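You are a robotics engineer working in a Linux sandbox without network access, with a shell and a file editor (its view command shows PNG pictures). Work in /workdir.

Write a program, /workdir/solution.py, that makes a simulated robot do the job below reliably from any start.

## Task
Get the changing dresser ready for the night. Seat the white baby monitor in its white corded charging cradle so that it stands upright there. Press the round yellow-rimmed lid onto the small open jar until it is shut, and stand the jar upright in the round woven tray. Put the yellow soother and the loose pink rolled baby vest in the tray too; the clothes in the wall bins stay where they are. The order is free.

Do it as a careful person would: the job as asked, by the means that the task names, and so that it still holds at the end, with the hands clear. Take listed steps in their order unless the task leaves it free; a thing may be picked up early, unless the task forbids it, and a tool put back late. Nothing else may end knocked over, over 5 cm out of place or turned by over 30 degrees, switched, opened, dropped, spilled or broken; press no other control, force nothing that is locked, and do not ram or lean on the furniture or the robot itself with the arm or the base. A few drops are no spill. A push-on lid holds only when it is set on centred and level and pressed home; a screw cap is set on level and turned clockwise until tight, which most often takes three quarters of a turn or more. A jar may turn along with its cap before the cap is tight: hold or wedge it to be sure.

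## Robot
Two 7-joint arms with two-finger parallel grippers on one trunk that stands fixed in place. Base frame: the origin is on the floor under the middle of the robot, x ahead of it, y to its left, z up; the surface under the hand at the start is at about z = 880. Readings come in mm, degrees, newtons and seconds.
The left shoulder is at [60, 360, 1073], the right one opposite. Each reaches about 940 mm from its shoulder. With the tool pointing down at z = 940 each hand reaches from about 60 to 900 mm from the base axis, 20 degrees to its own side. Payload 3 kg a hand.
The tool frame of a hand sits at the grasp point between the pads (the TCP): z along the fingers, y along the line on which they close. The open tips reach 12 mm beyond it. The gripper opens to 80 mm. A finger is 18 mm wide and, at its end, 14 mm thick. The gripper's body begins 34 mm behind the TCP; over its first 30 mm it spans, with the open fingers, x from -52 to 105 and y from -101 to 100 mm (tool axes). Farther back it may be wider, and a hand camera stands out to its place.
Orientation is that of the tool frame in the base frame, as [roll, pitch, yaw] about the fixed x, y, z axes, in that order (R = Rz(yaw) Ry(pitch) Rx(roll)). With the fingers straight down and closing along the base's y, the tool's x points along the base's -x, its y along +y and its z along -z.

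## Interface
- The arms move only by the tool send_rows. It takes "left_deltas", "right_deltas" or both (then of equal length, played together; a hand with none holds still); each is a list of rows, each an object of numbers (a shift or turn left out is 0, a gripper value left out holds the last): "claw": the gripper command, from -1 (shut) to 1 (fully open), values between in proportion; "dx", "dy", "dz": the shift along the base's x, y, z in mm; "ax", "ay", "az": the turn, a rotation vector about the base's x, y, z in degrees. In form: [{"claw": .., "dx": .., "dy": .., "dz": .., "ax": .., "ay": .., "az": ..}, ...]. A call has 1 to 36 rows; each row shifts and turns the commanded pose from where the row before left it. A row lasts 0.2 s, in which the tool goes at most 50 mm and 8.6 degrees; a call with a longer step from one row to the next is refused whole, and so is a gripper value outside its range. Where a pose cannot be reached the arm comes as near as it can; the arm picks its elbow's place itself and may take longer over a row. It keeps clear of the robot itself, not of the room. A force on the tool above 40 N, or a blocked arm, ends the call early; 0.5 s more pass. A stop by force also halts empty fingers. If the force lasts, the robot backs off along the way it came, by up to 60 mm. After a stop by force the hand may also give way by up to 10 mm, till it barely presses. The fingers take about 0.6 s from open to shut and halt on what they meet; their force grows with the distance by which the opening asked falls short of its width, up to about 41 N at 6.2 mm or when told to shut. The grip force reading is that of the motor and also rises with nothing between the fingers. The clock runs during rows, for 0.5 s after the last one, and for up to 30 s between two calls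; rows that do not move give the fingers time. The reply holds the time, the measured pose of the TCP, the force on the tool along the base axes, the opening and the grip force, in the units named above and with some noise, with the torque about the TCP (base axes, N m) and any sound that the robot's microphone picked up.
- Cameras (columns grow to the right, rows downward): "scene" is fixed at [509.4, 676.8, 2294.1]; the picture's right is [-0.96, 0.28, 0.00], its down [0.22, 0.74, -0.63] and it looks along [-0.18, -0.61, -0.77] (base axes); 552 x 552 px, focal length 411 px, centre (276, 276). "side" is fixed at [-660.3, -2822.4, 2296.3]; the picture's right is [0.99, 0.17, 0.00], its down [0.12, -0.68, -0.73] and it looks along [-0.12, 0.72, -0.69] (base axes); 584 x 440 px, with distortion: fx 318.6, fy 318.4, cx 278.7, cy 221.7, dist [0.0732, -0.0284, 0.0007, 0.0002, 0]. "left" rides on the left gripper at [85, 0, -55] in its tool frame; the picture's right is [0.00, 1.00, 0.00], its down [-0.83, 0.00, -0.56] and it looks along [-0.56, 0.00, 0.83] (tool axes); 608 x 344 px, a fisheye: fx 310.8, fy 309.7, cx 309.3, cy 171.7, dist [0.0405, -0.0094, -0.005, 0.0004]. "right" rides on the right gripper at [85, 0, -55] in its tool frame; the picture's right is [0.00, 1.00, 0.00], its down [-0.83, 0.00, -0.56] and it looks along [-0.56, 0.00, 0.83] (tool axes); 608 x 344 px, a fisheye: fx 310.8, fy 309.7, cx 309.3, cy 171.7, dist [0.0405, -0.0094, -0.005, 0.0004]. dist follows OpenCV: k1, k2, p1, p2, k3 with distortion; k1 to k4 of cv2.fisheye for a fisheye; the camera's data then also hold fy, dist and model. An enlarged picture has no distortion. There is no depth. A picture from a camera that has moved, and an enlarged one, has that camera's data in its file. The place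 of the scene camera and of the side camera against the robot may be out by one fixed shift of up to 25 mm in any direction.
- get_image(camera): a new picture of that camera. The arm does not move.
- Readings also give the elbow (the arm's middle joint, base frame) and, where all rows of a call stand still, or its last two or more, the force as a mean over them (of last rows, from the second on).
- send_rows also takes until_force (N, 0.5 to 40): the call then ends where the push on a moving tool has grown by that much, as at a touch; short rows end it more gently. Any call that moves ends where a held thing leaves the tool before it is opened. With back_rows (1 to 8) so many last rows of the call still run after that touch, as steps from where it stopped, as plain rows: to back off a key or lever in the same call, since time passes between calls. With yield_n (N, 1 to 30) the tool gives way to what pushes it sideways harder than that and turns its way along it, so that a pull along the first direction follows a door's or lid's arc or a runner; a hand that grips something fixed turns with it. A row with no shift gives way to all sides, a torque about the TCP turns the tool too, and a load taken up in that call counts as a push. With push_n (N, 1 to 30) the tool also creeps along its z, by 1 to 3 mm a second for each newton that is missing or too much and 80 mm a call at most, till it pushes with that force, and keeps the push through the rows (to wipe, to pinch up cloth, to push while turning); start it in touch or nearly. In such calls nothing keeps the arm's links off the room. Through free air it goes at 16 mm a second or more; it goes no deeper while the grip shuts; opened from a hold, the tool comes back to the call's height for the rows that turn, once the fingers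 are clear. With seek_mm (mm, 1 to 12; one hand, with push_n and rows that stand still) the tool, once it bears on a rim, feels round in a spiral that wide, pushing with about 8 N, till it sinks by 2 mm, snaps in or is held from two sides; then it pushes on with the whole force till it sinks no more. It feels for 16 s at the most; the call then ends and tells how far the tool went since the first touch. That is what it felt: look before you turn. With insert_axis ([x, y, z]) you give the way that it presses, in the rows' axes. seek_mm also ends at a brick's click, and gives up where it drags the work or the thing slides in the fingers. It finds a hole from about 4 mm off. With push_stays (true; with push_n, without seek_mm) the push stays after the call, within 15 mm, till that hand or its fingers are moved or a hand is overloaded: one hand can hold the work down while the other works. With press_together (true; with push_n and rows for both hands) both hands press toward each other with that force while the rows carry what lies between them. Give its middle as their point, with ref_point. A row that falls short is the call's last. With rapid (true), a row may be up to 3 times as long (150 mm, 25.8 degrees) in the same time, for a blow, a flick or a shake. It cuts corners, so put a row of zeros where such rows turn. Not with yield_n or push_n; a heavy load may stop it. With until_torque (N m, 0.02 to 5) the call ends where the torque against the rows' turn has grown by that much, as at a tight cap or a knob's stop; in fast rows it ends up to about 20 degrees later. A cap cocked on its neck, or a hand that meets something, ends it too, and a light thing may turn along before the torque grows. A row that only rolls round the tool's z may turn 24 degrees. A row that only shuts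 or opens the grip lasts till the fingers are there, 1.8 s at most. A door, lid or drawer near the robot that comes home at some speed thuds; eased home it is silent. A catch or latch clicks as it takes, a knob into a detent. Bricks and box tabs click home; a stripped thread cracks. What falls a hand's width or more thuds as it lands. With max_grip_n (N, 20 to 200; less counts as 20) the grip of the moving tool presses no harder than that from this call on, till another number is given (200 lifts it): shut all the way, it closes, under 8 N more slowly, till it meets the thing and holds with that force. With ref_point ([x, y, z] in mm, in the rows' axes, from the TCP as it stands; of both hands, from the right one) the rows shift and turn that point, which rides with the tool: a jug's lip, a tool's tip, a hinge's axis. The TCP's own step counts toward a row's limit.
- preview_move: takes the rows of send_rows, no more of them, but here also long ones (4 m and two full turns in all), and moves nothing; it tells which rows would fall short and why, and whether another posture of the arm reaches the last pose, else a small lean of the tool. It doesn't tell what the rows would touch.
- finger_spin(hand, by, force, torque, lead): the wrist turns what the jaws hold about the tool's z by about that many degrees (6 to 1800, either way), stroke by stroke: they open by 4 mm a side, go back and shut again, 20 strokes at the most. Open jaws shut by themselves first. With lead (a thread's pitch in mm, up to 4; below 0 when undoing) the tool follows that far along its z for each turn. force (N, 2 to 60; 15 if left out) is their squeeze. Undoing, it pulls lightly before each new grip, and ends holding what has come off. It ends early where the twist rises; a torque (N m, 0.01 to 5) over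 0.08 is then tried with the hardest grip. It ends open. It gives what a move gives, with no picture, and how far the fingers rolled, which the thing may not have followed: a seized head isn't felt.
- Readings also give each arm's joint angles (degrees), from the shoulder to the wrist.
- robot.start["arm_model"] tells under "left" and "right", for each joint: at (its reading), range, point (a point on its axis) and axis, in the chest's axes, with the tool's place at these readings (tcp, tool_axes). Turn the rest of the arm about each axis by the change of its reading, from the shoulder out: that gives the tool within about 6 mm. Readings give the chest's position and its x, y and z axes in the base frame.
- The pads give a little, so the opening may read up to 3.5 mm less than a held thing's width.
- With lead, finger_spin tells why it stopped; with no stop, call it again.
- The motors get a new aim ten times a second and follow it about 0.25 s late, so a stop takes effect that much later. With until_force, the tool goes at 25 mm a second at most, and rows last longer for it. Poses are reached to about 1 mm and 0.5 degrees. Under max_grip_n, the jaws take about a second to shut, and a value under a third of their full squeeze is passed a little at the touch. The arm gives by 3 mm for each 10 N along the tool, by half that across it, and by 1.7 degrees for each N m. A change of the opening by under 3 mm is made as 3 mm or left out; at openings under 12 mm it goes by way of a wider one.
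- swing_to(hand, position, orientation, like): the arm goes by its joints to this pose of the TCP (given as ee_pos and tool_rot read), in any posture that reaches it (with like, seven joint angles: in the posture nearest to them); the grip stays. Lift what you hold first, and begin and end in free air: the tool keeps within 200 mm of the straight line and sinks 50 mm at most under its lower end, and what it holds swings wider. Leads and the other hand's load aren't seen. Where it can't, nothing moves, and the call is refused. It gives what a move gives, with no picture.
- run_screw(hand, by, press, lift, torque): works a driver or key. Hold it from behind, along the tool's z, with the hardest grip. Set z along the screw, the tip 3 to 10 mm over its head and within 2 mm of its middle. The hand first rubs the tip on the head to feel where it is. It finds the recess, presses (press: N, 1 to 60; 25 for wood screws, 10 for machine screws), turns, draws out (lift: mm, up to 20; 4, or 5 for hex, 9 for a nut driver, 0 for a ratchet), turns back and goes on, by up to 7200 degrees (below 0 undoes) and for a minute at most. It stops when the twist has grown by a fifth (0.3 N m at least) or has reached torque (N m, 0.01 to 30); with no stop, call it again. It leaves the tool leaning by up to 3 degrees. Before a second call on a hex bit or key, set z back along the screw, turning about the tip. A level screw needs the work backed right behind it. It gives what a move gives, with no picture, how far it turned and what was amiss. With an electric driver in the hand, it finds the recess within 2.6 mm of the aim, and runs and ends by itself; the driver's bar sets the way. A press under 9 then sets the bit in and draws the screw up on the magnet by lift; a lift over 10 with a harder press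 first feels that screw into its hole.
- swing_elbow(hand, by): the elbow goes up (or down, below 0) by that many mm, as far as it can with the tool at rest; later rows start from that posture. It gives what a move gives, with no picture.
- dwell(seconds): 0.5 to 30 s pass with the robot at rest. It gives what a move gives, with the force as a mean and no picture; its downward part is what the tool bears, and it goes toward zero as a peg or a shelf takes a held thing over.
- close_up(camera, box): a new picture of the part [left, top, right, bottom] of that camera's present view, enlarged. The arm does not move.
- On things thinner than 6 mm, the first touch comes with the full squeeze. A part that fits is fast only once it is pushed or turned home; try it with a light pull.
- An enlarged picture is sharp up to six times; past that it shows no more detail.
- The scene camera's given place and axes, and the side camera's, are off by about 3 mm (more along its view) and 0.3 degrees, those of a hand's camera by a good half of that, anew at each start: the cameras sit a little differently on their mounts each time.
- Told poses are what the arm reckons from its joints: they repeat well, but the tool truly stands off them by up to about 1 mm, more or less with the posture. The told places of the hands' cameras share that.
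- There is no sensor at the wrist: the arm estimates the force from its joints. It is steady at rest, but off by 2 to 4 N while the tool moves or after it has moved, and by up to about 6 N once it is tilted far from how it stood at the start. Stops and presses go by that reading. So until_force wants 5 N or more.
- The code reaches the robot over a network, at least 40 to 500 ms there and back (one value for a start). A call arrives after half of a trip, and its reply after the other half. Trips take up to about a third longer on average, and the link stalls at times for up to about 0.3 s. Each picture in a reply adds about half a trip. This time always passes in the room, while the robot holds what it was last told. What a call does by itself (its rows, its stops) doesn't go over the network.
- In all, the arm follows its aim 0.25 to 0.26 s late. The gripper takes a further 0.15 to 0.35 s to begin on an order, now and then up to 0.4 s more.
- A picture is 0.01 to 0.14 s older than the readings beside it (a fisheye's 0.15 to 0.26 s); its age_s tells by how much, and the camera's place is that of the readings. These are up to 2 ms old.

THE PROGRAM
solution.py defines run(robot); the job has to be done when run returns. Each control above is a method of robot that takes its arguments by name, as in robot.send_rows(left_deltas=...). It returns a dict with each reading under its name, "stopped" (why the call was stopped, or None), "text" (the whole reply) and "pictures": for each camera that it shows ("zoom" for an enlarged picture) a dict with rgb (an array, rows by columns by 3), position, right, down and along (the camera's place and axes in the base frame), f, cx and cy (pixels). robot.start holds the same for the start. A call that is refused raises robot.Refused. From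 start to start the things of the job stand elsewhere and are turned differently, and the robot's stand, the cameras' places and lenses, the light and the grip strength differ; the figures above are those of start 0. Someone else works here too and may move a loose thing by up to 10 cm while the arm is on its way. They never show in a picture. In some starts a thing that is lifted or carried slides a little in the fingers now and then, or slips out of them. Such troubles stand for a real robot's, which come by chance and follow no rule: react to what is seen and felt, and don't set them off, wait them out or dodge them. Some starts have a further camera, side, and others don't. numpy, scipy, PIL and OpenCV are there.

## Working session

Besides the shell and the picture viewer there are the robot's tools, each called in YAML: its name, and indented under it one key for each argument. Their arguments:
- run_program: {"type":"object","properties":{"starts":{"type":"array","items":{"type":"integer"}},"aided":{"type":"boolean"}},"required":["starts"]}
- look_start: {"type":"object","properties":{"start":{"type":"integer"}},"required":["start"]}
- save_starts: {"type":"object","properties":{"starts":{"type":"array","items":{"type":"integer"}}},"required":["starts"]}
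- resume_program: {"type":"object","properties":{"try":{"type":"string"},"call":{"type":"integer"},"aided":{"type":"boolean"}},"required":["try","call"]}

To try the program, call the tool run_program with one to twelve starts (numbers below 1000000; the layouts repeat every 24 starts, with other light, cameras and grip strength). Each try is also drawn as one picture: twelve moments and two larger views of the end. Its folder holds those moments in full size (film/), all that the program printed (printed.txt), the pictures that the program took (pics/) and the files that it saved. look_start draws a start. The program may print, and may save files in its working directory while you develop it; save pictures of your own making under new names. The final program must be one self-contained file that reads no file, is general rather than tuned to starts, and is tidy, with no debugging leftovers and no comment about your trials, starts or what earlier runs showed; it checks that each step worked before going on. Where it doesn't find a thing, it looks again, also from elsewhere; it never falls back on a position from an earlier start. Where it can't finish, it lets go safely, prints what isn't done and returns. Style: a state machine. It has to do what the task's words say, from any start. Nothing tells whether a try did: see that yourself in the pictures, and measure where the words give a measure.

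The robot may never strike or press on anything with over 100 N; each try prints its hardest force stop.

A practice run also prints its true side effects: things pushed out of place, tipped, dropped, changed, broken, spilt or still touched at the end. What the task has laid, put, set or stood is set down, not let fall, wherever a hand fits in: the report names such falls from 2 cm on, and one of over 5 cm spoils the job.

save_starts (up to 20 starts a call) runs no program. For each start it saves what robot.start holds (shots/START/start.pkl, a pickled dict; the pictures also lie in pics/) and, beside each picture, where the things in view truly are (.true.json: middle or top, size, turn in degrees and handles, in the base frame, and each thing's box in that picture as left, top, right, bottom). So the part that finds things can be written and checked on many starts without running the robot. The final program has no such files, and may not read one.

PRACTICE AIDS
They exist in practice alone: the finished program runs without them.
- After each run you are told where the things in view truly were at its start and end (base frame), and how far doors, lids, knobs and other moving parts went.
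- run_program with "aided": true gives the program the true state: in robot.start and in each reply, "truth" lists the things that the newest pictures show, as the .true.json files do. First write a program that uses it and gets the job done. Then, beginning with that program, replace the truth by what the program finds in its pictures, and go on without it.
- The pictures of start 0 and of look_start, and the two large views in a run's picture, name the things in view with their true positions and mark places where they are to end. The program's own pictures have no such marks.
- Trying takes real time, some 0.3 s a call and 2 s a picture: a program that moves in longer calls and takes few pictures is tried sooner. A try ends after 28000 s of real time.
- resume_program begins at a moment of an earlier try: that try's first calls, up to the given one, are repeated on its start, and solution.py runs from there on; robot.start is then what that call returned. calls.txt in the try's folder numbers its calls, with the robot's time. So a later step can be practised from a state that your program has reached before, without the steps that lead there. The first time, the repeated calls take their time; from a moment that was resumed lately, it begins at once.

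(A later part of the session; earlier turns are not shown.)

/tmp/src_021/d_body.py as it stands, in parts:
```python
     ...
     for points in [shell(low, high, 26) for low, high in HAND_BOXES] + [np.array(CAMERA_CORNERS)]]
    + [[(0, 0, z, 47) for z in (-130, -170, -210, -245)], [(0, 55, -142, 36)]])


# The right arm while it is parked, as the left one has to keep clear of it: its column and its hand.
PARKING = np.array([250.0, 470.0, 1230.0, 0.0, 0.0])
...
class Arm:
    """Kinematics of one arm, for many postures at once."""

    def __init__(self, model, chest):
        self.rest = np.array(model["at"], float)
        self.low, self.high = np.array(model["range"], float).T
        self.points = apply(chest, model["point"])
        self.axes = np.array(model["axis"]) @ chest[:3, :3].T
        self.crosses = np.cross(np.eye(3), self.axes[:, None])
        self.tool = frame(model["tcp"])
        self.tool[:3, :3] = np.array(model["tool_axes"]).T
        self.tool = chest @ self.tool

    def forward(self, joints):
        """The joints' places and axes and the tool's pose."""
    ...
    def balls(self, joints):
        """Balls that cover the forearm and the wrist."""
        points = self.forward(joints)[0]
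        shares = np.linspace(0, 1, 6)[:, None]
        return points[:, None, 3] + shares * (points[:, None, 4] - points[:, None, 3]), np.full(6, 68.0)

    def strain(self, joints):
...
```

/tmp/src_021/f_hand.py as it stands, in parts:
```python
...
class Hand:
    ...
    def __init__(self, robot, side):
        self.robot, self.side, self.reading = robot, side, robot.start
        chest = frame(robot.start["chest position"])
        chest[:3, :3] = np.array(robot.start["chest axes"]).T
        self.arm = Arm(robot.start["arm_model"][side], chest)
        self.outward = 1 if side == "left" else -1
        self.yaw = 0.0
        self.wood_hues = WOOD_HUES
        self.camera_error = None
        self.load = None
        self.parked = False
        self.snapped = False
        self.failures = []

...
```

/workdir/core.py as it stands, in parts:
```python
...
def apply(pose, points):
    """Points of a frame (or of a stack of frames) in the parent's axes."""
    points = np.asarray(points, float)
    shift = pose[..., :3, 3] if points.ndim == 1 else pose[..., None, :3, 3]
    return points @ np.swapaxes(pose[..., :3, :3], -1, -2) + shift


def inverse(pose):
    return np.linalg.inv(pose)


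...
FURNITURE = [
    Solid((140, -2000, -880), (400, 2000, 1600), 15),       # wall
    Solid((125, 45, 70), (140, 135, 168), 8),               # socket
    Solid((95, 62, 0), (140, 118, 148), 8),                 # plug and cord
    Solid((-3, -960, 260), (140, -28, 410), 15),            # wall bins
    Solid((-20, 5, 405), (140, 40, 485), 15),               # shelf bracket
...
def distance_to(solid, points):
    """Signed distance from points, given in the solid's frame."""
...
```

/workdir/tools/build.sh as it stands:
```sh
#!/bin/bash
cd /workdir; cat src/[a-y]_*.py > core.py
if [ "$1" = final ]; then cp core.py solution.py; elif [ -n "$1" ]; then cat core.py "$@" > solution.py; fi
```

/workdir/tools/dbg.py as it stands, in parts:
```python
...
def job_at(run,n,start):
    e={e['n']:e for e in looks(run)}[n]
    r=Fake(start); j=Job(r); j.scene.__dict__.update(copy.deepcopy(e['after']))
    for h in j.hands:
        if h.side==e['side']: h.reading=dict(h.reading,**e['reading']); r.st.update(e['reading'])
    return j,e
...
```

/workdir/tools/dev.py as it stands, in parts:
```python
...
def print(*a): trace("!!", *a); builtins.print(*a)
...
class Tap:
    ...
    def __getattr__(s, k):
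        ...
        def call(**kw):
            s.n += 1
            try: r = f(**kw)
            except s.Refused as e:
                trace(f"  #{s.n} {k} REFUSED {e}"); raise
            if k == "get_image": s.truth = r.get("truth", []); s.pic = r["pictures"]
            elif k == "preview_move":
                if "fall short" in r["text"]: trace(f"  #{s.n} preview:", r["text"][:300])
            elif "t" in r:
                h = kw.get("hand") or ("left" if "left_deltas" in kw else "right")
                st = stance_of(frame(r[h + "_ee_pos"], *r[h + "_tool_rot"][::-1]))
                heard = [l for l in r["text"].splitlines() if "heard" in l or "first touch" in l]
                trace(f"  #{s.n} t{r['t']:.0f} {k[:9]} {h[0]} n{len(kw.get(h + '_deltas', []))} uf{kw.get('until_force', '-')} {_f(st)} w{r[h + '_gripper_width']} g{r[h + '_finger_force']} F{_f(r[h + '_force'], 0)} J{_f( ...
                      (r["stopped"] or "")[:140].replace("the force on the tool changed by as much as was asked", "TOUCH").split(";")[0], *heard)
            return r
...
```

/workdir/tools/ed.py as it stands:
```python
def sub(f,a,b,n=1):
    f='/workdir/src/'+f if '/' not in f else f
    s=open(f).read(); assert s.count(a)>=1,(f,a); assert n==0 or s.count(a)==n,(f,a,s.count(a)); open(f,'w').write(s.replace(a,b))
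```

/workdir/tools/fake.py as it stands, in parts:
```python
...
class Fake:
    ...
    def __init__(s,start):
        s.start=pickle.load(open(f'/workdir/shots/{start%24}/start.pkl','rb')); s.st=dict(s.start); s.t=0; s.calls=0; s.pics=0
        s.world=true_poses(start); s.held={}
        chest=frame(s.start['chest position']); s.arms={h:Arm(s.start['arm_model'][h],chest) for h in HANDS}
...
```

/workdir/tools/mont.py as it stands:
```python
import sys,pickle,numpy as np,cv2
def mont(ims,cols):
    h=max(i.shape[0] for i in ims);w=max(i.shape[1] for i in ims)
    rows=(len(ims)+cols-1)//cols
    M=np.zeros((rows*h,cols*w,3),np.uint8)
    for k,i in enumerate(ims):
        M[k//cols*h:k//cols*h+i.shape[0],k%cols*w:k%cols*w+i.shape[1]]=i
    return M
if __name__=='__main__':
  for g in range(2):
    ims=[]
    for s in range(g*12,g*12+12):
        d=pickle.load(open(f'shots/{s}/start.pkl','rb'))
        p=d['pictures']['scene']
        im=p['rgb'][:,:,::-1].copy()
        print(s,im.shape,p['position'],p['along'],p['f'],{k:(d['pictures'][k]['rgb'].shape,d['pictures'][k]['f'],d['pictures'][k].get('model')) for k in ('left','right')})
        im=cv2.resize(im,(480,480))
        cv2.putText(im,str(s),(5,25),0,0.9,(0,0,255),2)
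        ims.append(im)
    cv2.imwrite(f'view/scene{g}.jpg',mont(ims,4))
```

```bash
cd /workdir && cat src/h_job.py; ls tools
```

```text
# ---------------------------------------------------------------------------- the state machine

class State(Enum):
    SURVEY = auto()
    CHOOSE = auto()
    APPROACH = auto()
    GRASP = auto()
    HAND_OVER = auto()
    CARRY = auto()
    SET_DOWN = auto()
    PRESS = auto()
    RELEASE = auto()
    RECOVER = auto()
    FINISH = auto()
    DONE = auto()


# Where the hands look from, as (hand, stance in the cradle's frame); the first two see it all as a rule.
VIEWS = [(0, (-370, -30, 340, 0, -8)), (1, (-370, -430, 340, 0, -8)),
         (1, (-240, -380, 290, 0, -12)), (1, (-290, -560, 280, -40, -10)), (1, (-290, -260, 280, 60, -10)),
         (0, (-330, -20, 300, 0, 12)), (0, (-240, -90, 290, 0, -12)), (0, (-290, 40, 280, -70, -10)),
         (0, (-400, -160, 240, 20, 0))]
BETWEEN_HANDS = (500, 0)
# Stances of the left hand: in free air with the upper arm about upright, and pointing at the right hand.
IN_FRONT = (330, -50, 1200, -20, 0)
FACING = (400, 70, 1180, -90, 90)
MOST_TRIES = 7
MOST_SLIDE = 14.0       # a thing that has slid farther in the fingers is put down and gripped anew
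BASES = {"monitor": "cradle", "lid": "jar"}     # all else goes in the tray
TO_DO = {"monitor": "the monitor isn't seated in its cradle", "lid": "the lid isn't on the jar",
         "vest": "the vest isn't in the tray", "soother": "the soother isn't standing in the tray",
         "shut jar": "the shut jar isn't standing in the tray"}


def first(moves):
    return next(filter(None, moves), None)


class Job:
    """Each state is a method that does its step, checks it and names the next state."""

    def __init__(self, robot):
        self.robot = robot
        self.hands = [Hand(robot, side) for side in HANDS]
        self.scene = Scene()
        self.planner = Planner(self.scene, self.hands)
        self.hand = self.hands[0]
        self.move = None
        self.place = None
        self.tries = Counter()

    def run(self):
        for hand in self.hands:
            self.look(hand, self.robot.start["pictures"].get(hand.side))
        state = State.SURVEY
        while state is not State.DONE:
            try:
                state = getattr(self, state.name.lower())()
            except (Setback, self.robot.Refused) as setback:
                print(f"{state.name}: {setback}")
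                self.tries["setbacks"] += 1
                state = State.RECOVER if self.tries["setbacks"] < 5 * MOST_TRIES else State.FINISH

    # What all states share

    def look(self, hand, data=None):
        """Take a picture and bring the scene, and the pose of what the hand holds, up to date."""
        picture, covered = hand.picture(data)
        name = hand.load.name if hand.load else None
        if name:
            squeezing = hand.pose @ np.diag([1, min((hand.opening + 2.5) / hand.load.width, 1), 1, 1])
            pose = self.scene.track_held(picture, covered, name, squeezing, hand.load.pose)
            hand.load = hand.load._replace(pose=pose)
            pose = self.scene.poses[name] = hand.pose @ pose
            covered |= picture.mask_of([apply(pose, part.points) for part in KINDS[name].parts], grow=4)
        self.scene.observe(picture, covered, name)

    def sees(self, hand, name):
        self.scene.unseen.add(name)
        self.look(hand)
        return name not in self.scene.unseen

    def give_up_grip(self, reason):
        self.hand.failures.append(self.move.pick)
        raise Setback(reason)

    def travel(self, hand, stance, opening=None):
        way = self.planner.route(hand, stance)
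        if way is None:
            raise Setback("there is no clear way")
        hand.move(*way, opening=opening)
        hand.settle(stance, 3)

    def park(self, hand):
        if not hand.parked:
            self.travel(hand, hand.own(PARKING), OPEN)
            hand.parked = True

    def use(self, hand):
        for other in self.hands:
            if other is not hand:
                self.park(other)
        self.hand = hand

    def view(self, index, local):
        hand, stance = self.hands[index], np.array(local, float)
        if self.scene.room is None:
            stance[:3] = min(stance[0] + 720, 400), stance[1] + 200, stance[2] + TABLE
        else:
            stance[:3] = apply(self.scene.room, stance[:3])
            stance[3] += heading(self.scene.room)
        self.use(hand)
        self.travel(hand, stance, OPEN)
        overview = (index, local) in VIEWS[:2]
        if overview:
            hand.wood_hues = WOOD_HUES
        self.look(hand)
        if overview:
            if hand.wound_up:
                self.travel(hand, hand.own(IN_FRONT))
            hand.ease()

    def let_go(self, hand):
        """Lower what the hand may still hold till it touches, open, and draw back."""
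        load = hand.load
        if load:
            self.scene.lost.add(load.name)
        if load and hand.holds():
            hand.move(raised(hand.stance, TABLE - 2 * LIFT - hand.underside), step=2.5, touch=7)
        hand.open(max(hand.opening, opening_for(self.move.grip.width)) if self.move else OPEN)
        if hand.stance[2] < TABLE + 150:
            hand.move(backed(hand.stance, HOVER / 2), step=10)

    def is_loose(self):
        """Whether the load has slid far in the fingers, or isn't seen where it should be."""
        load = self.hand.load
        slide = np.linalg.norm(inverse(load.pose)[:3, 3] - self.move.grip.point)
        return slide > MOST_SLIDE or load.name in self.scene.unseen and self.tries[load.name] < 4

    def lid_went_home(self):
        return self.hand.load is not None and self.hand.load.name == "lid" and self.hand.snapped

    def landmarks(self, goal):
        """Points that a plan to carry rests on: of the load in the hand, and of what is to bear it."""
        points = apply(self.hand.load.pose, KINDS[self.hand.load.name].skin)
        return np.vstack([points, self.scene.middle(goal.support or "tray")]) if goal.spots[0][2] > TABLE else points

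    def is_done(self, name):
        scene = self.scene
        if name == "lid":
            return "shut jar" in scene.names
        base = BASES.get(name, "tray")
        if name not in scene.names or {name, base} & scene.lost or scene.has_fallen(name):
            return False
        x, y, _ = scene.local(base, scene.middle(name))
        return abs(x - SEAT[0]) < 18 and abs(y) < 18 if name == "monitor" else np.hypot(x, y) < TRAY_INNER - 22

    def pending(self):
        """What is still to do, in order: the monitor first, unless it would then be in the way."""
        names = [name for name in TO_DO if not self.is_done(name)]
        loose = set(self.scene.names) - self.scene.lost - {"cradle", "tray", "monitor"}
        if "cradle" in self.scene.poses and any(np.hypot(*self.scene.local("cradle", self.scene.middle(name))[:2]) < 200
                                                for name in loose):
            names.sort(key=lambda name: name == "monitor")
        return names

    def goal_of(self, name, scene, turn=0):
        if name == "monitor":
            cradle = scene.poses["cradle"]
            return Goal([apply(cradle, SEAT)], [0], {heading(cradle) + turn: 0}, "cradle", turn)
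        if name == "lid":
            return Goal([scene.poses["jar"][:3, 3] + LID_HOME * UP], [0], None, "jar")
        spots = np.vstack([lathe([(radius, TRAY_FLOOR)], sides=sides) for radius, sides in ((0, 1), (40, 8), (78, 16))])
        keep_front_for_jar = name != "shut jar" and not self.is_done("shut jar")
        costs = 2 * keep_front_for_jar * ramp(np.linalg.norm(spots[:, :2] + 78 * scene.room[:2, 0], axis=1), 100, 60)
        return Goal(spots + scene.poses["tray"][:3, 3], costs)

    def free_spots(self, name, near=BETWEEN_HANDS, most_turn=180):
        """Goals on the open top of the dresser, the roomy and near ones first."""
        spots = apply(self.scene.room, list(itertools.product(range(-350, -130, 50), range(-420, 41, 55), [0])))
        crowding = ramp(self.scene.clearance(spots[:, None] + 20 * UP, without=(name,)), 100, 40)
        costs = np.linalg.norm(spots[:, :2] - near, axis=1) / 250 + 2 * crowding
        turns = {heading(self.scene.room) + turn: abs(turn) / 60 for turn in range(-most_turn, most_turn + 1, 15)}
        return [Goal([spots[i]], [0], turns if name == "monitor" else None) for i in np.argsort(costs)
                if self.scene.floor_at(name, spots[i]) == TABLE and crowding[i] < 1]

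    def staged(self, mover, name):
        """A move that puts `mover` somewhere from where the job on `name` can be done."""
        picks = self.planner.picks(mover)
        moves = filter(None, (self.planner.move(mover, goal, picks) for goal in self.free_spots(mover, most_turn=90)))
        for move in sorted(itertools.islice(moves, 6), key=lambda move: move.cost):
            later = self.planner.after(move)
            if later.move(name, self.goal_of(name, later.scene)):
                return move
        return None

    def righting(self, name):
        """A move that stands a fallen thing up on the open top, or lays it there so that the next one can."""
        picks, goals = self.planner.picks(name), self.free_spots(name)
        if name == "lid":
            return first(self.planner.move(name, goal._replace(lying=True), picks) for goal in goals)
        layings = (self.planner.move(name, goal._replace(headings={yaw: 0}, lying=True), picks)
                   for goal in goals[:8] for yaw in range(0, 360, 45))
        return (first(self.planner.move(name, goal, picks) for goal in goals)
                or first(move for move in layings if move and self.planner.after(move).move(
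                    name, move.goal._replace(headings=None, lying=False))))

    # The states

    def survey(self):
        """Look over the dresser, from further places too while something is missing."""
        views = sorted(VIEWS[:2], key=lambda view: self.hands[view[0]] is not self.hand) + VIEWS[2:]
        for index, local in views:
            try:
                self.view(index, local)
            except Setback as setback:
                print(f"SURVEY: {setback}")
                continue
            if not self.scene.lost | self.scene.unseen:
                break
        self.scene.lost |= self.scene.unseen
        return State.CHOOSE

    def choose(self):
        """Pick the next move: stand up what has fallen, go straight to a goal, or by way of a free spot."""
        if not self.pending():
            return State.FINISH
        known = [name for name in self.scene.names if name not in self.scene.lost and self.scene.room is not None]
        fallen = [name for name in known if self.scene.has_fallen(name)]
        names = [name for name in self.pending() if self.tries[name] < MOST_TRIES
                 and {name, BASES.get(name, "tray")} <= set(known) - set(fallen)]
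        righting = (self.righting(name) for name in fallen if self.tries[name] < MOST_TRIES)
        direct = (self.planner.move(name, self.goal_of(name, self.scene)) for name in names)
        staged = (self.staged(mover, name) for name in names for mover in (["jar", "lid"] if name == "lid" else [name]))
        turned_round = (self.planner.move(name, self.goal_of(name, self.scene, 180))
                        for name in names if name == "monitor")
        self.move = first(itertools.chain(righting, direct, staged, turned_round))
        if self.move is None:
            self.tries["surveys"] += 1
            return State.SURVEY if self.tries["surveys"] < 3 else State.FINISH
        self.tries[self.move.name] += 1
        self.tries["put backs"] = 0
        self.place = self.move.place
        return State.APPROACH

    def approach(self):
        """Go in to the thing in short steps, and follow it as each picture shows it."""
        name, hand, stance = self.move.name, self.move.hand, self.move.pick
        relative = inverse(self.scene.poses[name]) @ tool_pose(stance)
        self.use(hand)
        try:
            self.travel(hand, backed(stance, HOVER), opening_for(self.move.grip.width))
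        except Setback as setback:
            self.give_up_grip(setback)
        for distance in (HOVER / 2, 0, None):
            if not self.sees(hand, name) and distance is not None:
                self.scene.lost.add(name)
                self.give_up_grip(f"the {name} isn't where it was")
            before, stance = stance, stance_of(self.scene.poses[name] @ relative, stance[3])
            if np.abs(stance - before).max() > 12:
                raise Setback(f"the {name} has moved")
            if distance is not None and not hand.move(backed(stance, distance), step=5, touch=8):
                self.give_up_grip(f"the fingers met something on the way to the {name}")
        hand.settle(stance, 2)
        return State.GRASP

    def grasp(self):
        """Grip, lift a little, and see how the thing sits in the fingers."""
        name, hand, width = self.move.name, self.hand, self.move.grip.width
        pose = self.scene.poses[name]
        hand.shut(KINDS[name].squeeze)
        if not width - 3 * KINDS[name].rough ** 2 < hand.opening < width + 5:
            self.give_up_grip(f"the fingers closed to {hand.opening:.0f} mm on the {name}")
        load = load_of(name, pose, hand.stance, width, self.move.goal.lying)
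        centring = self.move.grip.point @ load.pose[1, :3] + load.pose[1, 3]
        hand.load = load._replace(pose=shifted(load.pose, (0, -centring, 0)))
        hand.move(raised(hand.stance, LIFT), step=10)
        self.look(hand)
        return State.HAND_OVER if name == "lid" and self.scene.has_fallen(name) else State.CARRY

    def hand_over(self):
        """Hold the upturned lid out to the other hand, which takes it by its top, crosswise."""
        giver, taker = sorted(self.hands, key=lambda hand: hand is not self.hand)
        for hand in (giver, taker):
            self.travel(hand, hand.own(FACING))
        gap = apply(giver.pose @ giver.load.pose, LID_GRIP.point) - taker.pose[:3, 3]
        start, quarter = taker.pose[:3, 3], np.array([0, 90 * np.sign(taker.joints[6] * taker.outward), 0])
        taker.glide(gap / 2, quarter)
        try:
            taker.glide(gap / 2)
            taker.shut(KINDS["lid"].squeeze)
            if abs(taker.opening - LID_GRIP.width) < 4:
                giver.open(OPEN)
                taker.load = load_of("lid", np.eye(4), (*LID_GRIP.point, 0, 0), LID_GRIP.width)
                self.hand, self.move = taker, self.move._replace(hand=taker, grip=LID_GRIP)
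            else:
                taker.open(OPEN)
        finally:
            taker.glide(start - taker.pose[:3, 3])
            taker.glide(turn=-quarter)
        self.use(self.hand)
        self.travel(self.hand, self.hand.own(IN_FRONT))
        return State.RECOVER

    def carry(self):
        """Bring the load over its place, low and leg by leg, and plan anew where a look shows a change."""
        hand, name = self.hand, self.hand.load.name
        for _ in range(10):
            goal = self.move.goal
            if self.is_loose():
                if name in self.scene.unseen:
                    hand.failures.append(self.move.pick)
                if self.planner.can_put_down(hand):
                    self.let_go(hand)
                    return State.SURVEY
                if goal.support and name in self.scene.unseen:
                    raise Setback(f"the {name} isn't seen in the fingers as it was gripped")
            if hand.underside < TABLE + LIFT / 2:
                hand.move(raised(hand.stance, TABLE + LIFT - hand.underside), step=5)
                self.look(hand)
            if goal.spots[0][2] > TABLE:
                goal = self.goal_of(name, self.scene, goal.turn)
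            aside = np.linalg.norm((goal.spots - self.place[:3])[:, :2], axis=1)
            place = self.planner.place(hand, hand, hand.load, goal._replace(costs=goal.costs + aside / 150))
            if place is None or goal.support in self.scene.lost:
                raise Setback(f"the {name} can't be brought to its place")
            self.place, above = place.stance, raised(place.stance, 2 * LIFT if goal.support == "jar" else LIFT)
            if np.abs(above - hand.stance).max() < 4:
                return State.PRESS if goal.support == "jar" else State.SET_DOWN
            planned, way = self.landmarks(goal), self.planner.route(hand, above)
            if way is None:
                hand.failures.append(self.place)
                continue
            for stance in np.vstack(sampled([hand.stance] + way, KINDS[name].leg, 60)):
                hand.move(stance, step=20)
                self.look(hand)
                if np.abs(self.landmarks(goal) - planned).max() > 6 or goal.support in self.scene.lost:
                    break
        raise Setback(f"the {name} doesn't get over its place")

    def set_down(self):
        """Lower the load till it touches, and make sure that it is its place that it touches."""
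        hand, floor = self.hand, self.move.goal.spots[0][2]
        for force in (6, 9):
            if hand.move(raised(self.place, -2 * LIFT), step=2.5, touch=force) or hand.underside < floor + 9:
                return State.RELEASE
        self.look(hand)
        if hand.underside < floor + 9 or floor == TABLE:
            return State.RELEASE
        hand.move(raised(hand.stance, LIFT), step=10)
        hanging = shifted(hand.pose @ hand.load.pose, (floor + LIFT - hand.underside) * UP)
        hand.load = hand.load._replace(pose=inverse(hand.pose) @ hanging)
        raise Setback(f"the {hand.load.name} met something above its place")

    def press(self):
        """Set the lid on, feel for the middle if it stands on the rim, and press till it snaps home."""
        hand, rim = self.hand, self.scene.poses["jar"][2, 3] + LID_ON_RIM
        hand.snapped = False
        self.tries["presses"] += 1
        if hand.move(raised(self.place, 16), step=10, touch=8):
            hand.settle(raised(self.place, 16), 1)
        if not hand.move(raised(self.place, -6), step=1.5, touch=8):
            self.look(hand)
            if not hand.snapped and (hand.underside > rim or self.tries["presses"] % 2 == 0):
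                hand.send([{"dz": 0}] * 5, push_n=30, seek_mm=5)
            for force in (18, 26, 34):
                if not hand.snapped and (hand.underside < rim or self.tries["presses"] > 1):
                    hand.move(raised(hand.stance, -20), step=1.5, touch=force)
        if hand.snapped:
            return State.RELEASE
        hand.move(raised(hand.stance, LIFT), step=5)
        if self.tries["presses"] % 3 == 0:
            raise Setback("the lid doesn't go home")
        return State.CARRY

    def release(self):
        """Let go, draw back and see where the thing stands."""
        hand, load = self.hand, self.hand.load
        if self.lid_went_home():
            self.scene.join()
        else:
            self.scene.put(load.name, hand.pose @ load.pose, load.down)
        hand.open(opening_for(load.width))
        hand.move(backed(hand.stance, HOVER), step=15)
        self.look(hand)
        if not self.pending():
            self.scene.unseen |= set(self.scene.names) - {"cradle"}
        return State.SURVEY

    def recover(self):
        """Put down what is still held, or draw the open hand back and look."""
        hand = self.hand
        if self.lid_went_home():
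            return State.RELEASE
        self.tries["put backs"] += 1
        if hand.load and hand.holds() and self.tries["put backs"] < 4:
            near = hand.stance[:2] if self.is_loose() else BETWEEN_HANDS
            for goal in self.free_spots(hand.load.name, near)[self.tries["put backs"] - 1:]:
                if self.planner.place(hand, hand, hand.load, goal):
                    self.move = self.move._replace(goal=goal)
                    return State.CARRY
        self.let_go(hand)
        return State.SURVEY

    def finish(self):
        """Take the hands clear and tell what is left."""
        for hand in self.hands:
            try:
                if hand.load:
                    self.let_go(hand)
                self.park(hand)
            except (Setback, self.robot.Refused) as setback:
                print(f"FINISH: {setback}")
        for name in self.pending():
            print("Not done:", TO_DO[name])
        return State.DONE


def run(robot):
    Job(robot).run()
base.py
build.sh
cam.py
cast.py
colmap.py
d2.py
d3.py
d4.py
d5.py
d6.py
d7.py
d8.py
dbg.py
dev.py
drop.py
ds.py
e2.py
ed.py
es.py
ev.py
evm.py
f.sh
fake.py
fk.sh
fs.py
ikcheck.py
list.py
m2.py
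mk.py
mont.py
rp.py
scr.py
scr2.py
show.py
shut.py
t1.py
t2.py
t3.py
t4.py
t5.py
t6.py
th.py
th2.py
th3.py
th4.py
tip.py
tr.sh
tv.py
tv2.py
tv3.py
tv4.py
tv5.py
tv6.py
w1.py
w2.py
w3.py
```

```bash
cd /workdir && ls -t /tmp/*.py | head -5; grep -l "85" /tmp/*.py 2>/dev/null | head; ls -t tools/*.py | head -3; grep -n "Arm(" -r tools/*.py | head; cat tools/fake.py; cat tools/ed.py; cat tools/dbg.py
```

```text
/tmp/a.py
/tmp/core_021.py
/tmp/core_before.py
/tmp/e6.py
/tmp/e5.py
/tmp/a.py
/tmp/core_021.py
/tmp/core_before.py
/tmp/e2.py
/tmp/e4.py
/tmp/e5.py
tools/tip.py
tools/fs.py
tools/fake.py
tools/fake.py:10:        chest=frame(s.start['chest position']); s.arms={h:Arm(s.start['arm_model'][h],chest) for h in HANDS}
tools/ikcheck.py:6:    arm=Arm(st['arm_model'][h],chest); j=np.array(st[h+'_joint angles']); a=stance_of(frame(st[h+'_ee_pos'],*st[h+'_tool_rot'][::-1])); jm=j
"""kinematic-only fake robot with perfect perception, to exercise planner + state machine"""
import sys,time,pickle; sys.path[:0]=['/workdir','/workdir/tools']
import core; from core import *
from tv import true_poses
class Fake:
    class Refused(Exception): pass
    def __init__(s,start):
        s.start=pickle.load(open(f'/workdir/shots/{start%24}/start.pkl','rb')); s.st=dict(s.start); s.t=0; s.calls=0; s.pics=0
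        s.world=true_poses(start); s.held={}
        chest=frame(s.start['chest position']); s.arms={h:Arm(s.start['arm_model'][h],chest) for h in HANDS}
    def pose(s,h): return frame(s.st[h+'_ee_pos'],*s.st[h+'_tool_rot'][::-1])
    def preview_move(s,**k): return {'text':'every row is in reach'}
    def swing_elbow(s,hand,by):
        pass
        s.st=dict(s.st); a=stance_of(frame(s.start[hand+'_ee_pos'],*s.start[hand+'_tool_rot'][::-1])); s.t+=2
        s.st[hand+'_joint angles']=s.arms[hand].follow(s.arms[hand].rest,a,stance_of(s.pose(hand))[None])[0][0]; return s.st
    def swing_to(s,hand,**k): print('     SWING'); return s.swing_elbow(hand,0)
    def send_rows(s,left_deltas=None,right_deltas=None,until_force=None,**k):
        h='left' if left_deltas else 'right'; rows=left_deltas or right_deltas; st=s.st=dict(s.st); st['stopped']=None; st['text']=''; s.calls+=1; s.t+=0.7
        assert len(rows)<=36
        for r in rows:
            P=s.pose(h); d=np.array([r.get(a,0) for a in('dx','dy','dz')]); w=np.array([r.get(a,0) for a in('ax','ay','az')])
            assert np.linalg.norm(d)<=50 and np.linalg.norm(w)<=8.6,r
            s.t+=max(0.2,np.linalg.norm(d)/25 if until_force else 0)
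            Q=shifted(turned(P,w,P[:3,3]),d)
            if h in s.held:
                n,X=s.held[h]; W=Q@X; mid=apply(W,KINDS[n].middle); sc=Scene(); sc.poses=s.world; fl=sc.floor_at(n,mid)
                if n=='lid' and fl>900: fl-=2 if until_force!=26 else 4
                if until_force and KINDS[n].lowest(W)<fl:
                    st['stopped']='force'; Q=shifted(Q,(fl-KINDS[n].lowest(W))*UP)
                    if until_force==26: st['text']='snap'
                s.world[n]=Q@X
                if st['text']=='snap': s.world['shut jar']=s.world.pop('jar'); s.world.pop('lid'); s.held.pop(h)
            a=stance_of(P); j,ok=s.arms[h].follow(np.array(st[h+'_joint angles']),a,stance_of(Q,a[3])[None],steps=1)
            if not ok[0] and getattr(s,'un',0)!=s.calls: s.un=s.calls; print('   UNREACHED',h,stance_of(Q).round(),j.round())
            st[h+'_joint angles']=j[0]; st[h+'_ee_pos']=Q[:3,3]; st[h+'_tool_rot']=Rotation.from_matrix(Q[:3,:3]).as_euler('xyz',degrees=True)
            if 'claw' in r:
                w=(r['claw']+1)*40; st[h+'_finger_force']=0
                if w==0:
                    n=s.job.move.name; s.held[h]=(n,inverse(Q)@s.world[n]); w=s.job.move.grip.width; st[h+'_finger_force']=20
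                elif h in s.held:
                    n=s.held.pop(h)[0]
                    if n=='soother': s.world[n]=s.job.scene.poses[n]
                st[h+'_gripper_width']=w
            if st['stopped']: break
        return st
class J(Job):
    def look(s,hand,data=None):
        sc=s.scene; s.robot.pics+=1
        for n in sc.names: sc.poses[n]=s.robot.world[n]
        sc.lost=set(); sc.unseen=set()
    def choose(s):
        t=time.time(); r=super().choose(); m=s.move
        if r is State.APPROACH: print(f'  {m.name:9s}{m.hand.side:6s} cost {m.cost:.1f} w{m.grip.width}',m.pick.round().astype(int),'->',m.place.round().astype(int),'STAGE' if m.goal.spots[0][2]==TABLE else '',f'{time.time()-t:.1f}s',m.hand.joints.round().astype(int))
        return r
_route=Planner.route
def route(s,hand,end):
    w=_route(s,hand,end)
    if w is None:
        b=balls_for(hand.opening if hand.load else OPEN,hand.load); w_=(hand.load.name,) if hand.load else ()
        print('   noroute',hand.side,hand.stance.round(),end.round(),s.hand_spare(hand,np.array([hand.stance,end]),b,w_,877).round())
    return w
Planner.route=route
if __name__=='__main__':
  for s in map(int,sys.argv[1:]):
    t=time.time(); r=Fake(s); j=r.job=J(r); print('start',s); j.run(); print(f'  sim {r.t:.0f}s calls {r.calls} pics {r.pics} cpu {time.time()-t:.0f}',flush=True)
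def sub(f,a,b,n=1):
    f='/workdir/src/'+f if '/' not in f else f
    s=open(f).read(); assert s.count(a)>=1,(f,a); assert n==0 or s.count(a)==n,(f,a,s.count(a)); open(f,'w').write(s.replace(a,b))
from rp import *
from fake import Fake, J
def job_at(run,n,start):
    e={e['n']:e for e in looks(run)}[n]
    r=Fake(start); j=Job(r); j.scene.__dict__.update(copy.deepcopy(e['after']))
    for h in j.hands:
        if h.side==e['side']: h.reading=dict(h.reading,**e['reading']); r.st.update(e['reading'])
    return j,e
if __name__=='__main__':
    for run,n,s in(('12.61',28,61),('12.62',28,62)):
        j,e=job_at(run,n,s)
        print(j.scene.poses['monitor'].round(2), {k:j.scene.middle(k).round() for k in j.scene.poses})
        picks=j.planner.picks('monitor')
        for h,g,p in picks: print(h.side,g.width,g.yaws,round(p.cost,1),p.stance.round(),p.joints.round())
        print(len(j.free_spots('monitor')))
```

```bash
cd /workdir && cat /tmp/a.py; cat tools/rp.py | head -30
```

```text
import sys,json; sys.path.insert(0,'/workdir/tools')
from dbg import *
np.set_printoptions(precision=2,suppress=True,linewidth=200)
j,e=job_at('23.319',55,319); R=j.scene.room; ims=[]
for h in j.hands: print(h.side,h.arm.axes[5],h.arm.rest)
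B=np.array([(0,0,58),(80,0,68),(160,0,68),(240,0,68),(320,0,68),(390,0,68),(0,85,52),(75,90,40),(150,65,42)],float)
def draw(im,p,h,J,sign):
    P,A,T=h.arm.forward(np.array([J],float)); back=-A[0,4]*np.sign(A[0,4]@(P[0,4]-P[0,3]))
    for b,s,r in B:
        c=P[0,4]+b*back+sign*s*A[0,5]; cv2.circle(im,tuple(p.project(c).round().astype(int).tolist()),int(r*p.pixels_per_mm(c)),(255,0,0),1,cv2.LINE_AA)
for f in sorted(glob.glob('/workdir/runs/025_start319/pics/*zoom*.png')):
    d=json.load(open(f[:-3]+'json')); d['rgb']=cv2.imread(f)[:,:,::-1]; p=Picture(d,WOOD_HUES); im=cv2.imread(f)
    draw(im,p,j.hands[0],[18.3, 13.6, -9.0, 103.4, 37.2, 64.3, -99.5],-1)
    ims.append(cv2.resize(im,None,fx=480/im.shape[0],fy=480/im.shape[0])[:480])
f='/workdir/runs/025_start319/pics/076_scene.png'; d=json.load(open(f[:-3]+'json')); d['rgb']=cv2.imread(f)[:,:,::-1]; p=Picture(d,WOOD_HUES); im=cv2.imread(f)
draw(im,p,j.hands[1],[-3.9, -63.5, -12.7, 142.0, -11.6, 100.7, -11.8],-1); ims.append(cv2.resize(im[60:300,160:400],(480,480)))
cv2.imwrite('/workdir/view/a.jpg',np.hstack(ims))
"""replay helpers: rp.py RUN n1 n2 ... [-z name] draws the looks with the fitted poses"""
import sys,glob,pickle,os; sys.path[:0]=['/workdir','/workdir/tools']
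from core import *
from mont import mont
NAMES = {"monitor": "baby monitor", "cradle": "monitor cradle", "jar": "clay mask jar", "shut jar": "clay mask jar", "lid": "lid",
         "soother": "soother", "vest": "rolled baby vest", "tray": "seagrass tray"}
def rundir(r):
    a,_,b=str(r).partition('.'); return glob.glob(f'/workdir/runs/{int(a):03d}_start{b or "*"}')[0]
def scene_of(d):
    s=Scene(); s.__dict__.update(copy.deepcopy(d)); return s
def looks(r):
    d=rundir(r); L=pickle.load(open(d+'/log.pkl','rb'))
    fs=[f for f in sorted(glob.glob(d+'/pics/*.png'),key=lambda f:int(os.path.basename(f).split('_')[0])) if f.endswith(('left.png','right.png'))]
    assert len(fs)==len(L),(len(fs),len(L))
    for e,f in zip(L,fs):
        e['file']=f; h=e['side']; e['run']=r
        e['pose']=frame(e['reading'][h+'_ee_pos'],*e['reading'][h+'_tool_rot'][::-1]); e['opening']=e['reading'][h+'_gripper_width']
        if d.endswith('014_start90') and h=='left': e['wood']=[(0.052,-0.29)]
        e['T']={t['name']:t for t in e['truth']}
        for k in('load','load_after'): e[k]=Load(*e[k]) if e[k] else None
    return L
def picture(e,correct=True):
    p=Picture(dict(e['data'],rgb=cv2.imread(e['file'])[:,:,::-1].copy()),np.reshape(e['wood'],(-1,2)))
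    if correct and e['error'] is not None: p.position=p.position-e['pose'][:3,:3]@e['error']
    cov=p.mask_of([apply(e['pose'],block(np.minimum(a,b),np.maximum(a,b))) for a,b in finger_boxes(e['opening'])],grow=2)
    return p,cov
def overlay(p,poses,k=1,box=None,colour=(255,0,0),im=None):
    if im is None: im=cv2.resize(p.rgb[:,:,::-1].copy(),None,fx=k,fy=k,interpolation=cv2.INTER_CUBIC)
    for n,P in poses.items():
        for part in KINDS[n].parts_shown(P,p.position):
```

```bash
cd /workdir && cat > /tmp/e7.py <<'EOF'
import sys; sys.path.insert(0,'/workdir/tools')
from ed import sub
sub('d_body.py','''    + [[(0, 0, z, 47) for z in (-130, -170, -210, -245)], [(0, 55, -142, 36)]])

''','''    + [[(0, 0, z, 47) for z in (-130, -170, -210, -245)], [(0, 55, -142, 36)]])
# Balls that cover the bulge on the forearm's inner side, as (back from the wrist, aside, radius).
BULGE_BALLS = np.array([(0, 85, 52), (75, 90, 40), (150, 65, 42)], float)
''')
sub('d_body.py','''    def __init__(self, model, chest):
''','''    def __init__(self, model, chest, outward):
        self.outward = outward
''')
sub('d_body.py','''        points = self.forward(joints)[0]
        shares = np.linspace(0, 1, 6)[:, None]
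        return points[:, None, 3] + shares * (points[:, None, 4] - points[:, None, 3]), np.full(6, 68.0)
''','''        points, axes, _ = self.forward(joints)
        elbow, wrist = points[:, None, 3], points[:, None, 4]
        forearm = elbow + np.linspace(0, 1, 6)[:, None] * (wrist - elbow)
        bulge = wrist - (BULGE_BALLS[:, :2] * (1, self.outward)) @ axes[:, 4:6]
        return np.hstack([forearm, bulge]), np.r_[np.full(6, 68.0), BULGE_BALLS[:, 2]]
''')
sub('f_hand.py','''        self.arm = Arm(robot.start["arm_model"][side], chest)
        self.outward = 1 if side == "left" else -1
''','''        self.outward = 1 if side == "left" else -1
        self.arm = Arm(robot.start["arm_model"][side], chest, self.outward)
''')
sub('/workdir/tools/fake.py',"Arm(s.start['arm_model'][h],chest)","Arm(s.start['arm_model'][h],chest,1 if h=='left' else -1)")
sub('/workdir/tools/dev.py','if "heard" in l or "first touch" in l]','if "heard" in l or "first touch" in l or "leant" in l]')
EOF
python3 /tmp/e7.py && tools/build.sh && cat > /tmp/b.py <<'EOF'
import sys,json; sys.path.insert(0,'/workdir/tools')
from dbg import *
np.set_printoptions(precision=1,suppress=True,linewidth=200)
j,e=job_at('23.319',55,319); R=j.scene.room
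for h in j.hands:
    P,A,T=h.arm.forward(h.arm.rest[None]); print(h.side,np.sign(A[0,4]@(P[0,4]-P[0,3])),A[0,5], h.arm.balls(h.arm.rest[None])[0][0,5:])
h=j.hands[0]; J=np.array([[18.3, 13.6, -9.0, 103.4, 37.2, 64.3, -99.5]])
B,r=h.arm.balls(J); L=apply(inverse(R),B)[0]; print(L); print(h.arm.forward(J)[2][0,:3,3])
print(distance_to(FURNITURE[5],L)-r)
EOF
OMP_NUM_THREADS=1 python3 /tmp/b.py
```

```text
left -1.0 [ 0.5  0.9 -0. ] [[ 392.4  161.  1404. ]
 [ 352.3   86.1 1404.1]
 [ 414.7   46.9 1389.2]
 [ 491.3   34.3 1374.3]]
right 1.0 [-0.3  1.   0. ] [[ 333.5 -267.7 1327.4]
 [ 311.4 -185.6 1327.4]
 [ 242.2 -199.  1353.4]
 [ 180.8 -241.5 1379.5]]
[[-462.8  184.2  481. ]
 [-387.4  174.8  461. ]
 [-312.   165.5  441.1]
 [-236.7  156.2  421.2]
 [-161.3  146.8  401.3]
 [ -85.9  137.5  381.4]
 [ -72.1   65.7  424.7]
 [  -4.7   53.8  393.4]
 [  57.7   67.3  346.8]]
[ 667.3  166.5 1076.4]
[335.8 260.5 187.1 118.1  60.4  35.3   3.8  46.6  91.2]
```

```bash
cd /workdir && cat > /tmp/e8.py <<'EOF'
import sys; sys.path.insert(0,'/workdir/tools')
from ed import sub
sub('d_body.py','''        bulge = wrist - (BULGE_BALLS[:, :2] * (1, self.outward)) @ axes[:, 4:6]
''','''        bulge = wrist + self.outward * BULGE_BALLS[:, :2] @ axes[:, 4:6]
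''')
sub('d_body.py','''# Balls that cover the bulge on the forearm's inner side, as (back from the wrist, aside, radius).
BULGE_BALLS = np.array([(0, 85, 52), (75, 90, 40), (150, 65, 42)], float)
''','''# Balls that cover the bulge on the left forearm's inner side: from the wrist along the 5th and 6th axis, and radius.
BULGE_BALLS = np.array([(0, -85, 52), (75, -90, 40), (150, -65, 42)], float)
''')
EOF
python3 /tmp/e8.py && tools/build.sh && OMP_NUM_THREADS=1 python3 /tmp/b.py; grep -n "#5[5-9] " runs/023_start319/trace.txt | cut -c1-220
```

```text
left -1.0 [ 0.5  0.9 -0. ] [[ 392.4  161.  1404. ]
 [ 352.3   86.1 1404.1]
 [ 285.1  116.4 1418.9]
 [ 232.1  173.2 1433.7]]
right 1.0 [-0.3  1.   0. ] [[ 333.5 -267.7 1327.4]
 [ 311.4 -185.6 1327.4]
 [ 242.2 -199.  1353.4]
 [ 180.8 -241.5 1379.5]]
[[-462.8  184.2  481. ]
 [-387.4  174.8  461. ]
 [-312.   165.5  441.1]
 [-236.7  156.2  421.2]
 [-161.3  146.8  401.3]
 [ -85.9  137.5  381.4]
 [ -72.1   65.7  424.7]
 [-137.7   69.1  461.1]
 [-208.3   97.8  482.2]]
[ 667.3  166.5 1076.4]
[335.8 260.5 187.1 118.1  60.4  35.3   3.8  35.2 101.3]
64:  #55 look l | cradle s0.80v0.3 e[-1.5 0.3] | *monito s0.96v0.5 e[-0.4 -0.1 3.0]T1 in[48.3 0.2 96.9]
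66:  #56 t68 send_rows l n21 uf6 [665.9 132.2 1019.3 -92.2 31.2] w34.0 g32.3 F[-2 1 -2] J[21 18 -8 106 40 57 -101] stopped in row 8 (left hand): TOUCH
68:  #57 t70 send_rows l n2 uf- [665.9 132.2 1019.3 -92.2 31.2] w68.0 g0.1 F[-2 1 -2] J[21 18 -8 106 40 57 -101] 
69:  #58 t72 send_rows l n7 uf- [667.5 167.7 1079.4 -92.2 31.2] w68.0 g0.1 F[-1 -0 -2] J[18 13 -9 103 37 64 -99] stopped in row 7 (left hand): the arm was blocked
72:  #59 t73 send_rows l n2 uf- [667.5 167.7 1079.4 -92.2 31.2] w68.0 g0.0 F[-1 -0 -2] J[18 13 -9 103 37 64 -99] 
```

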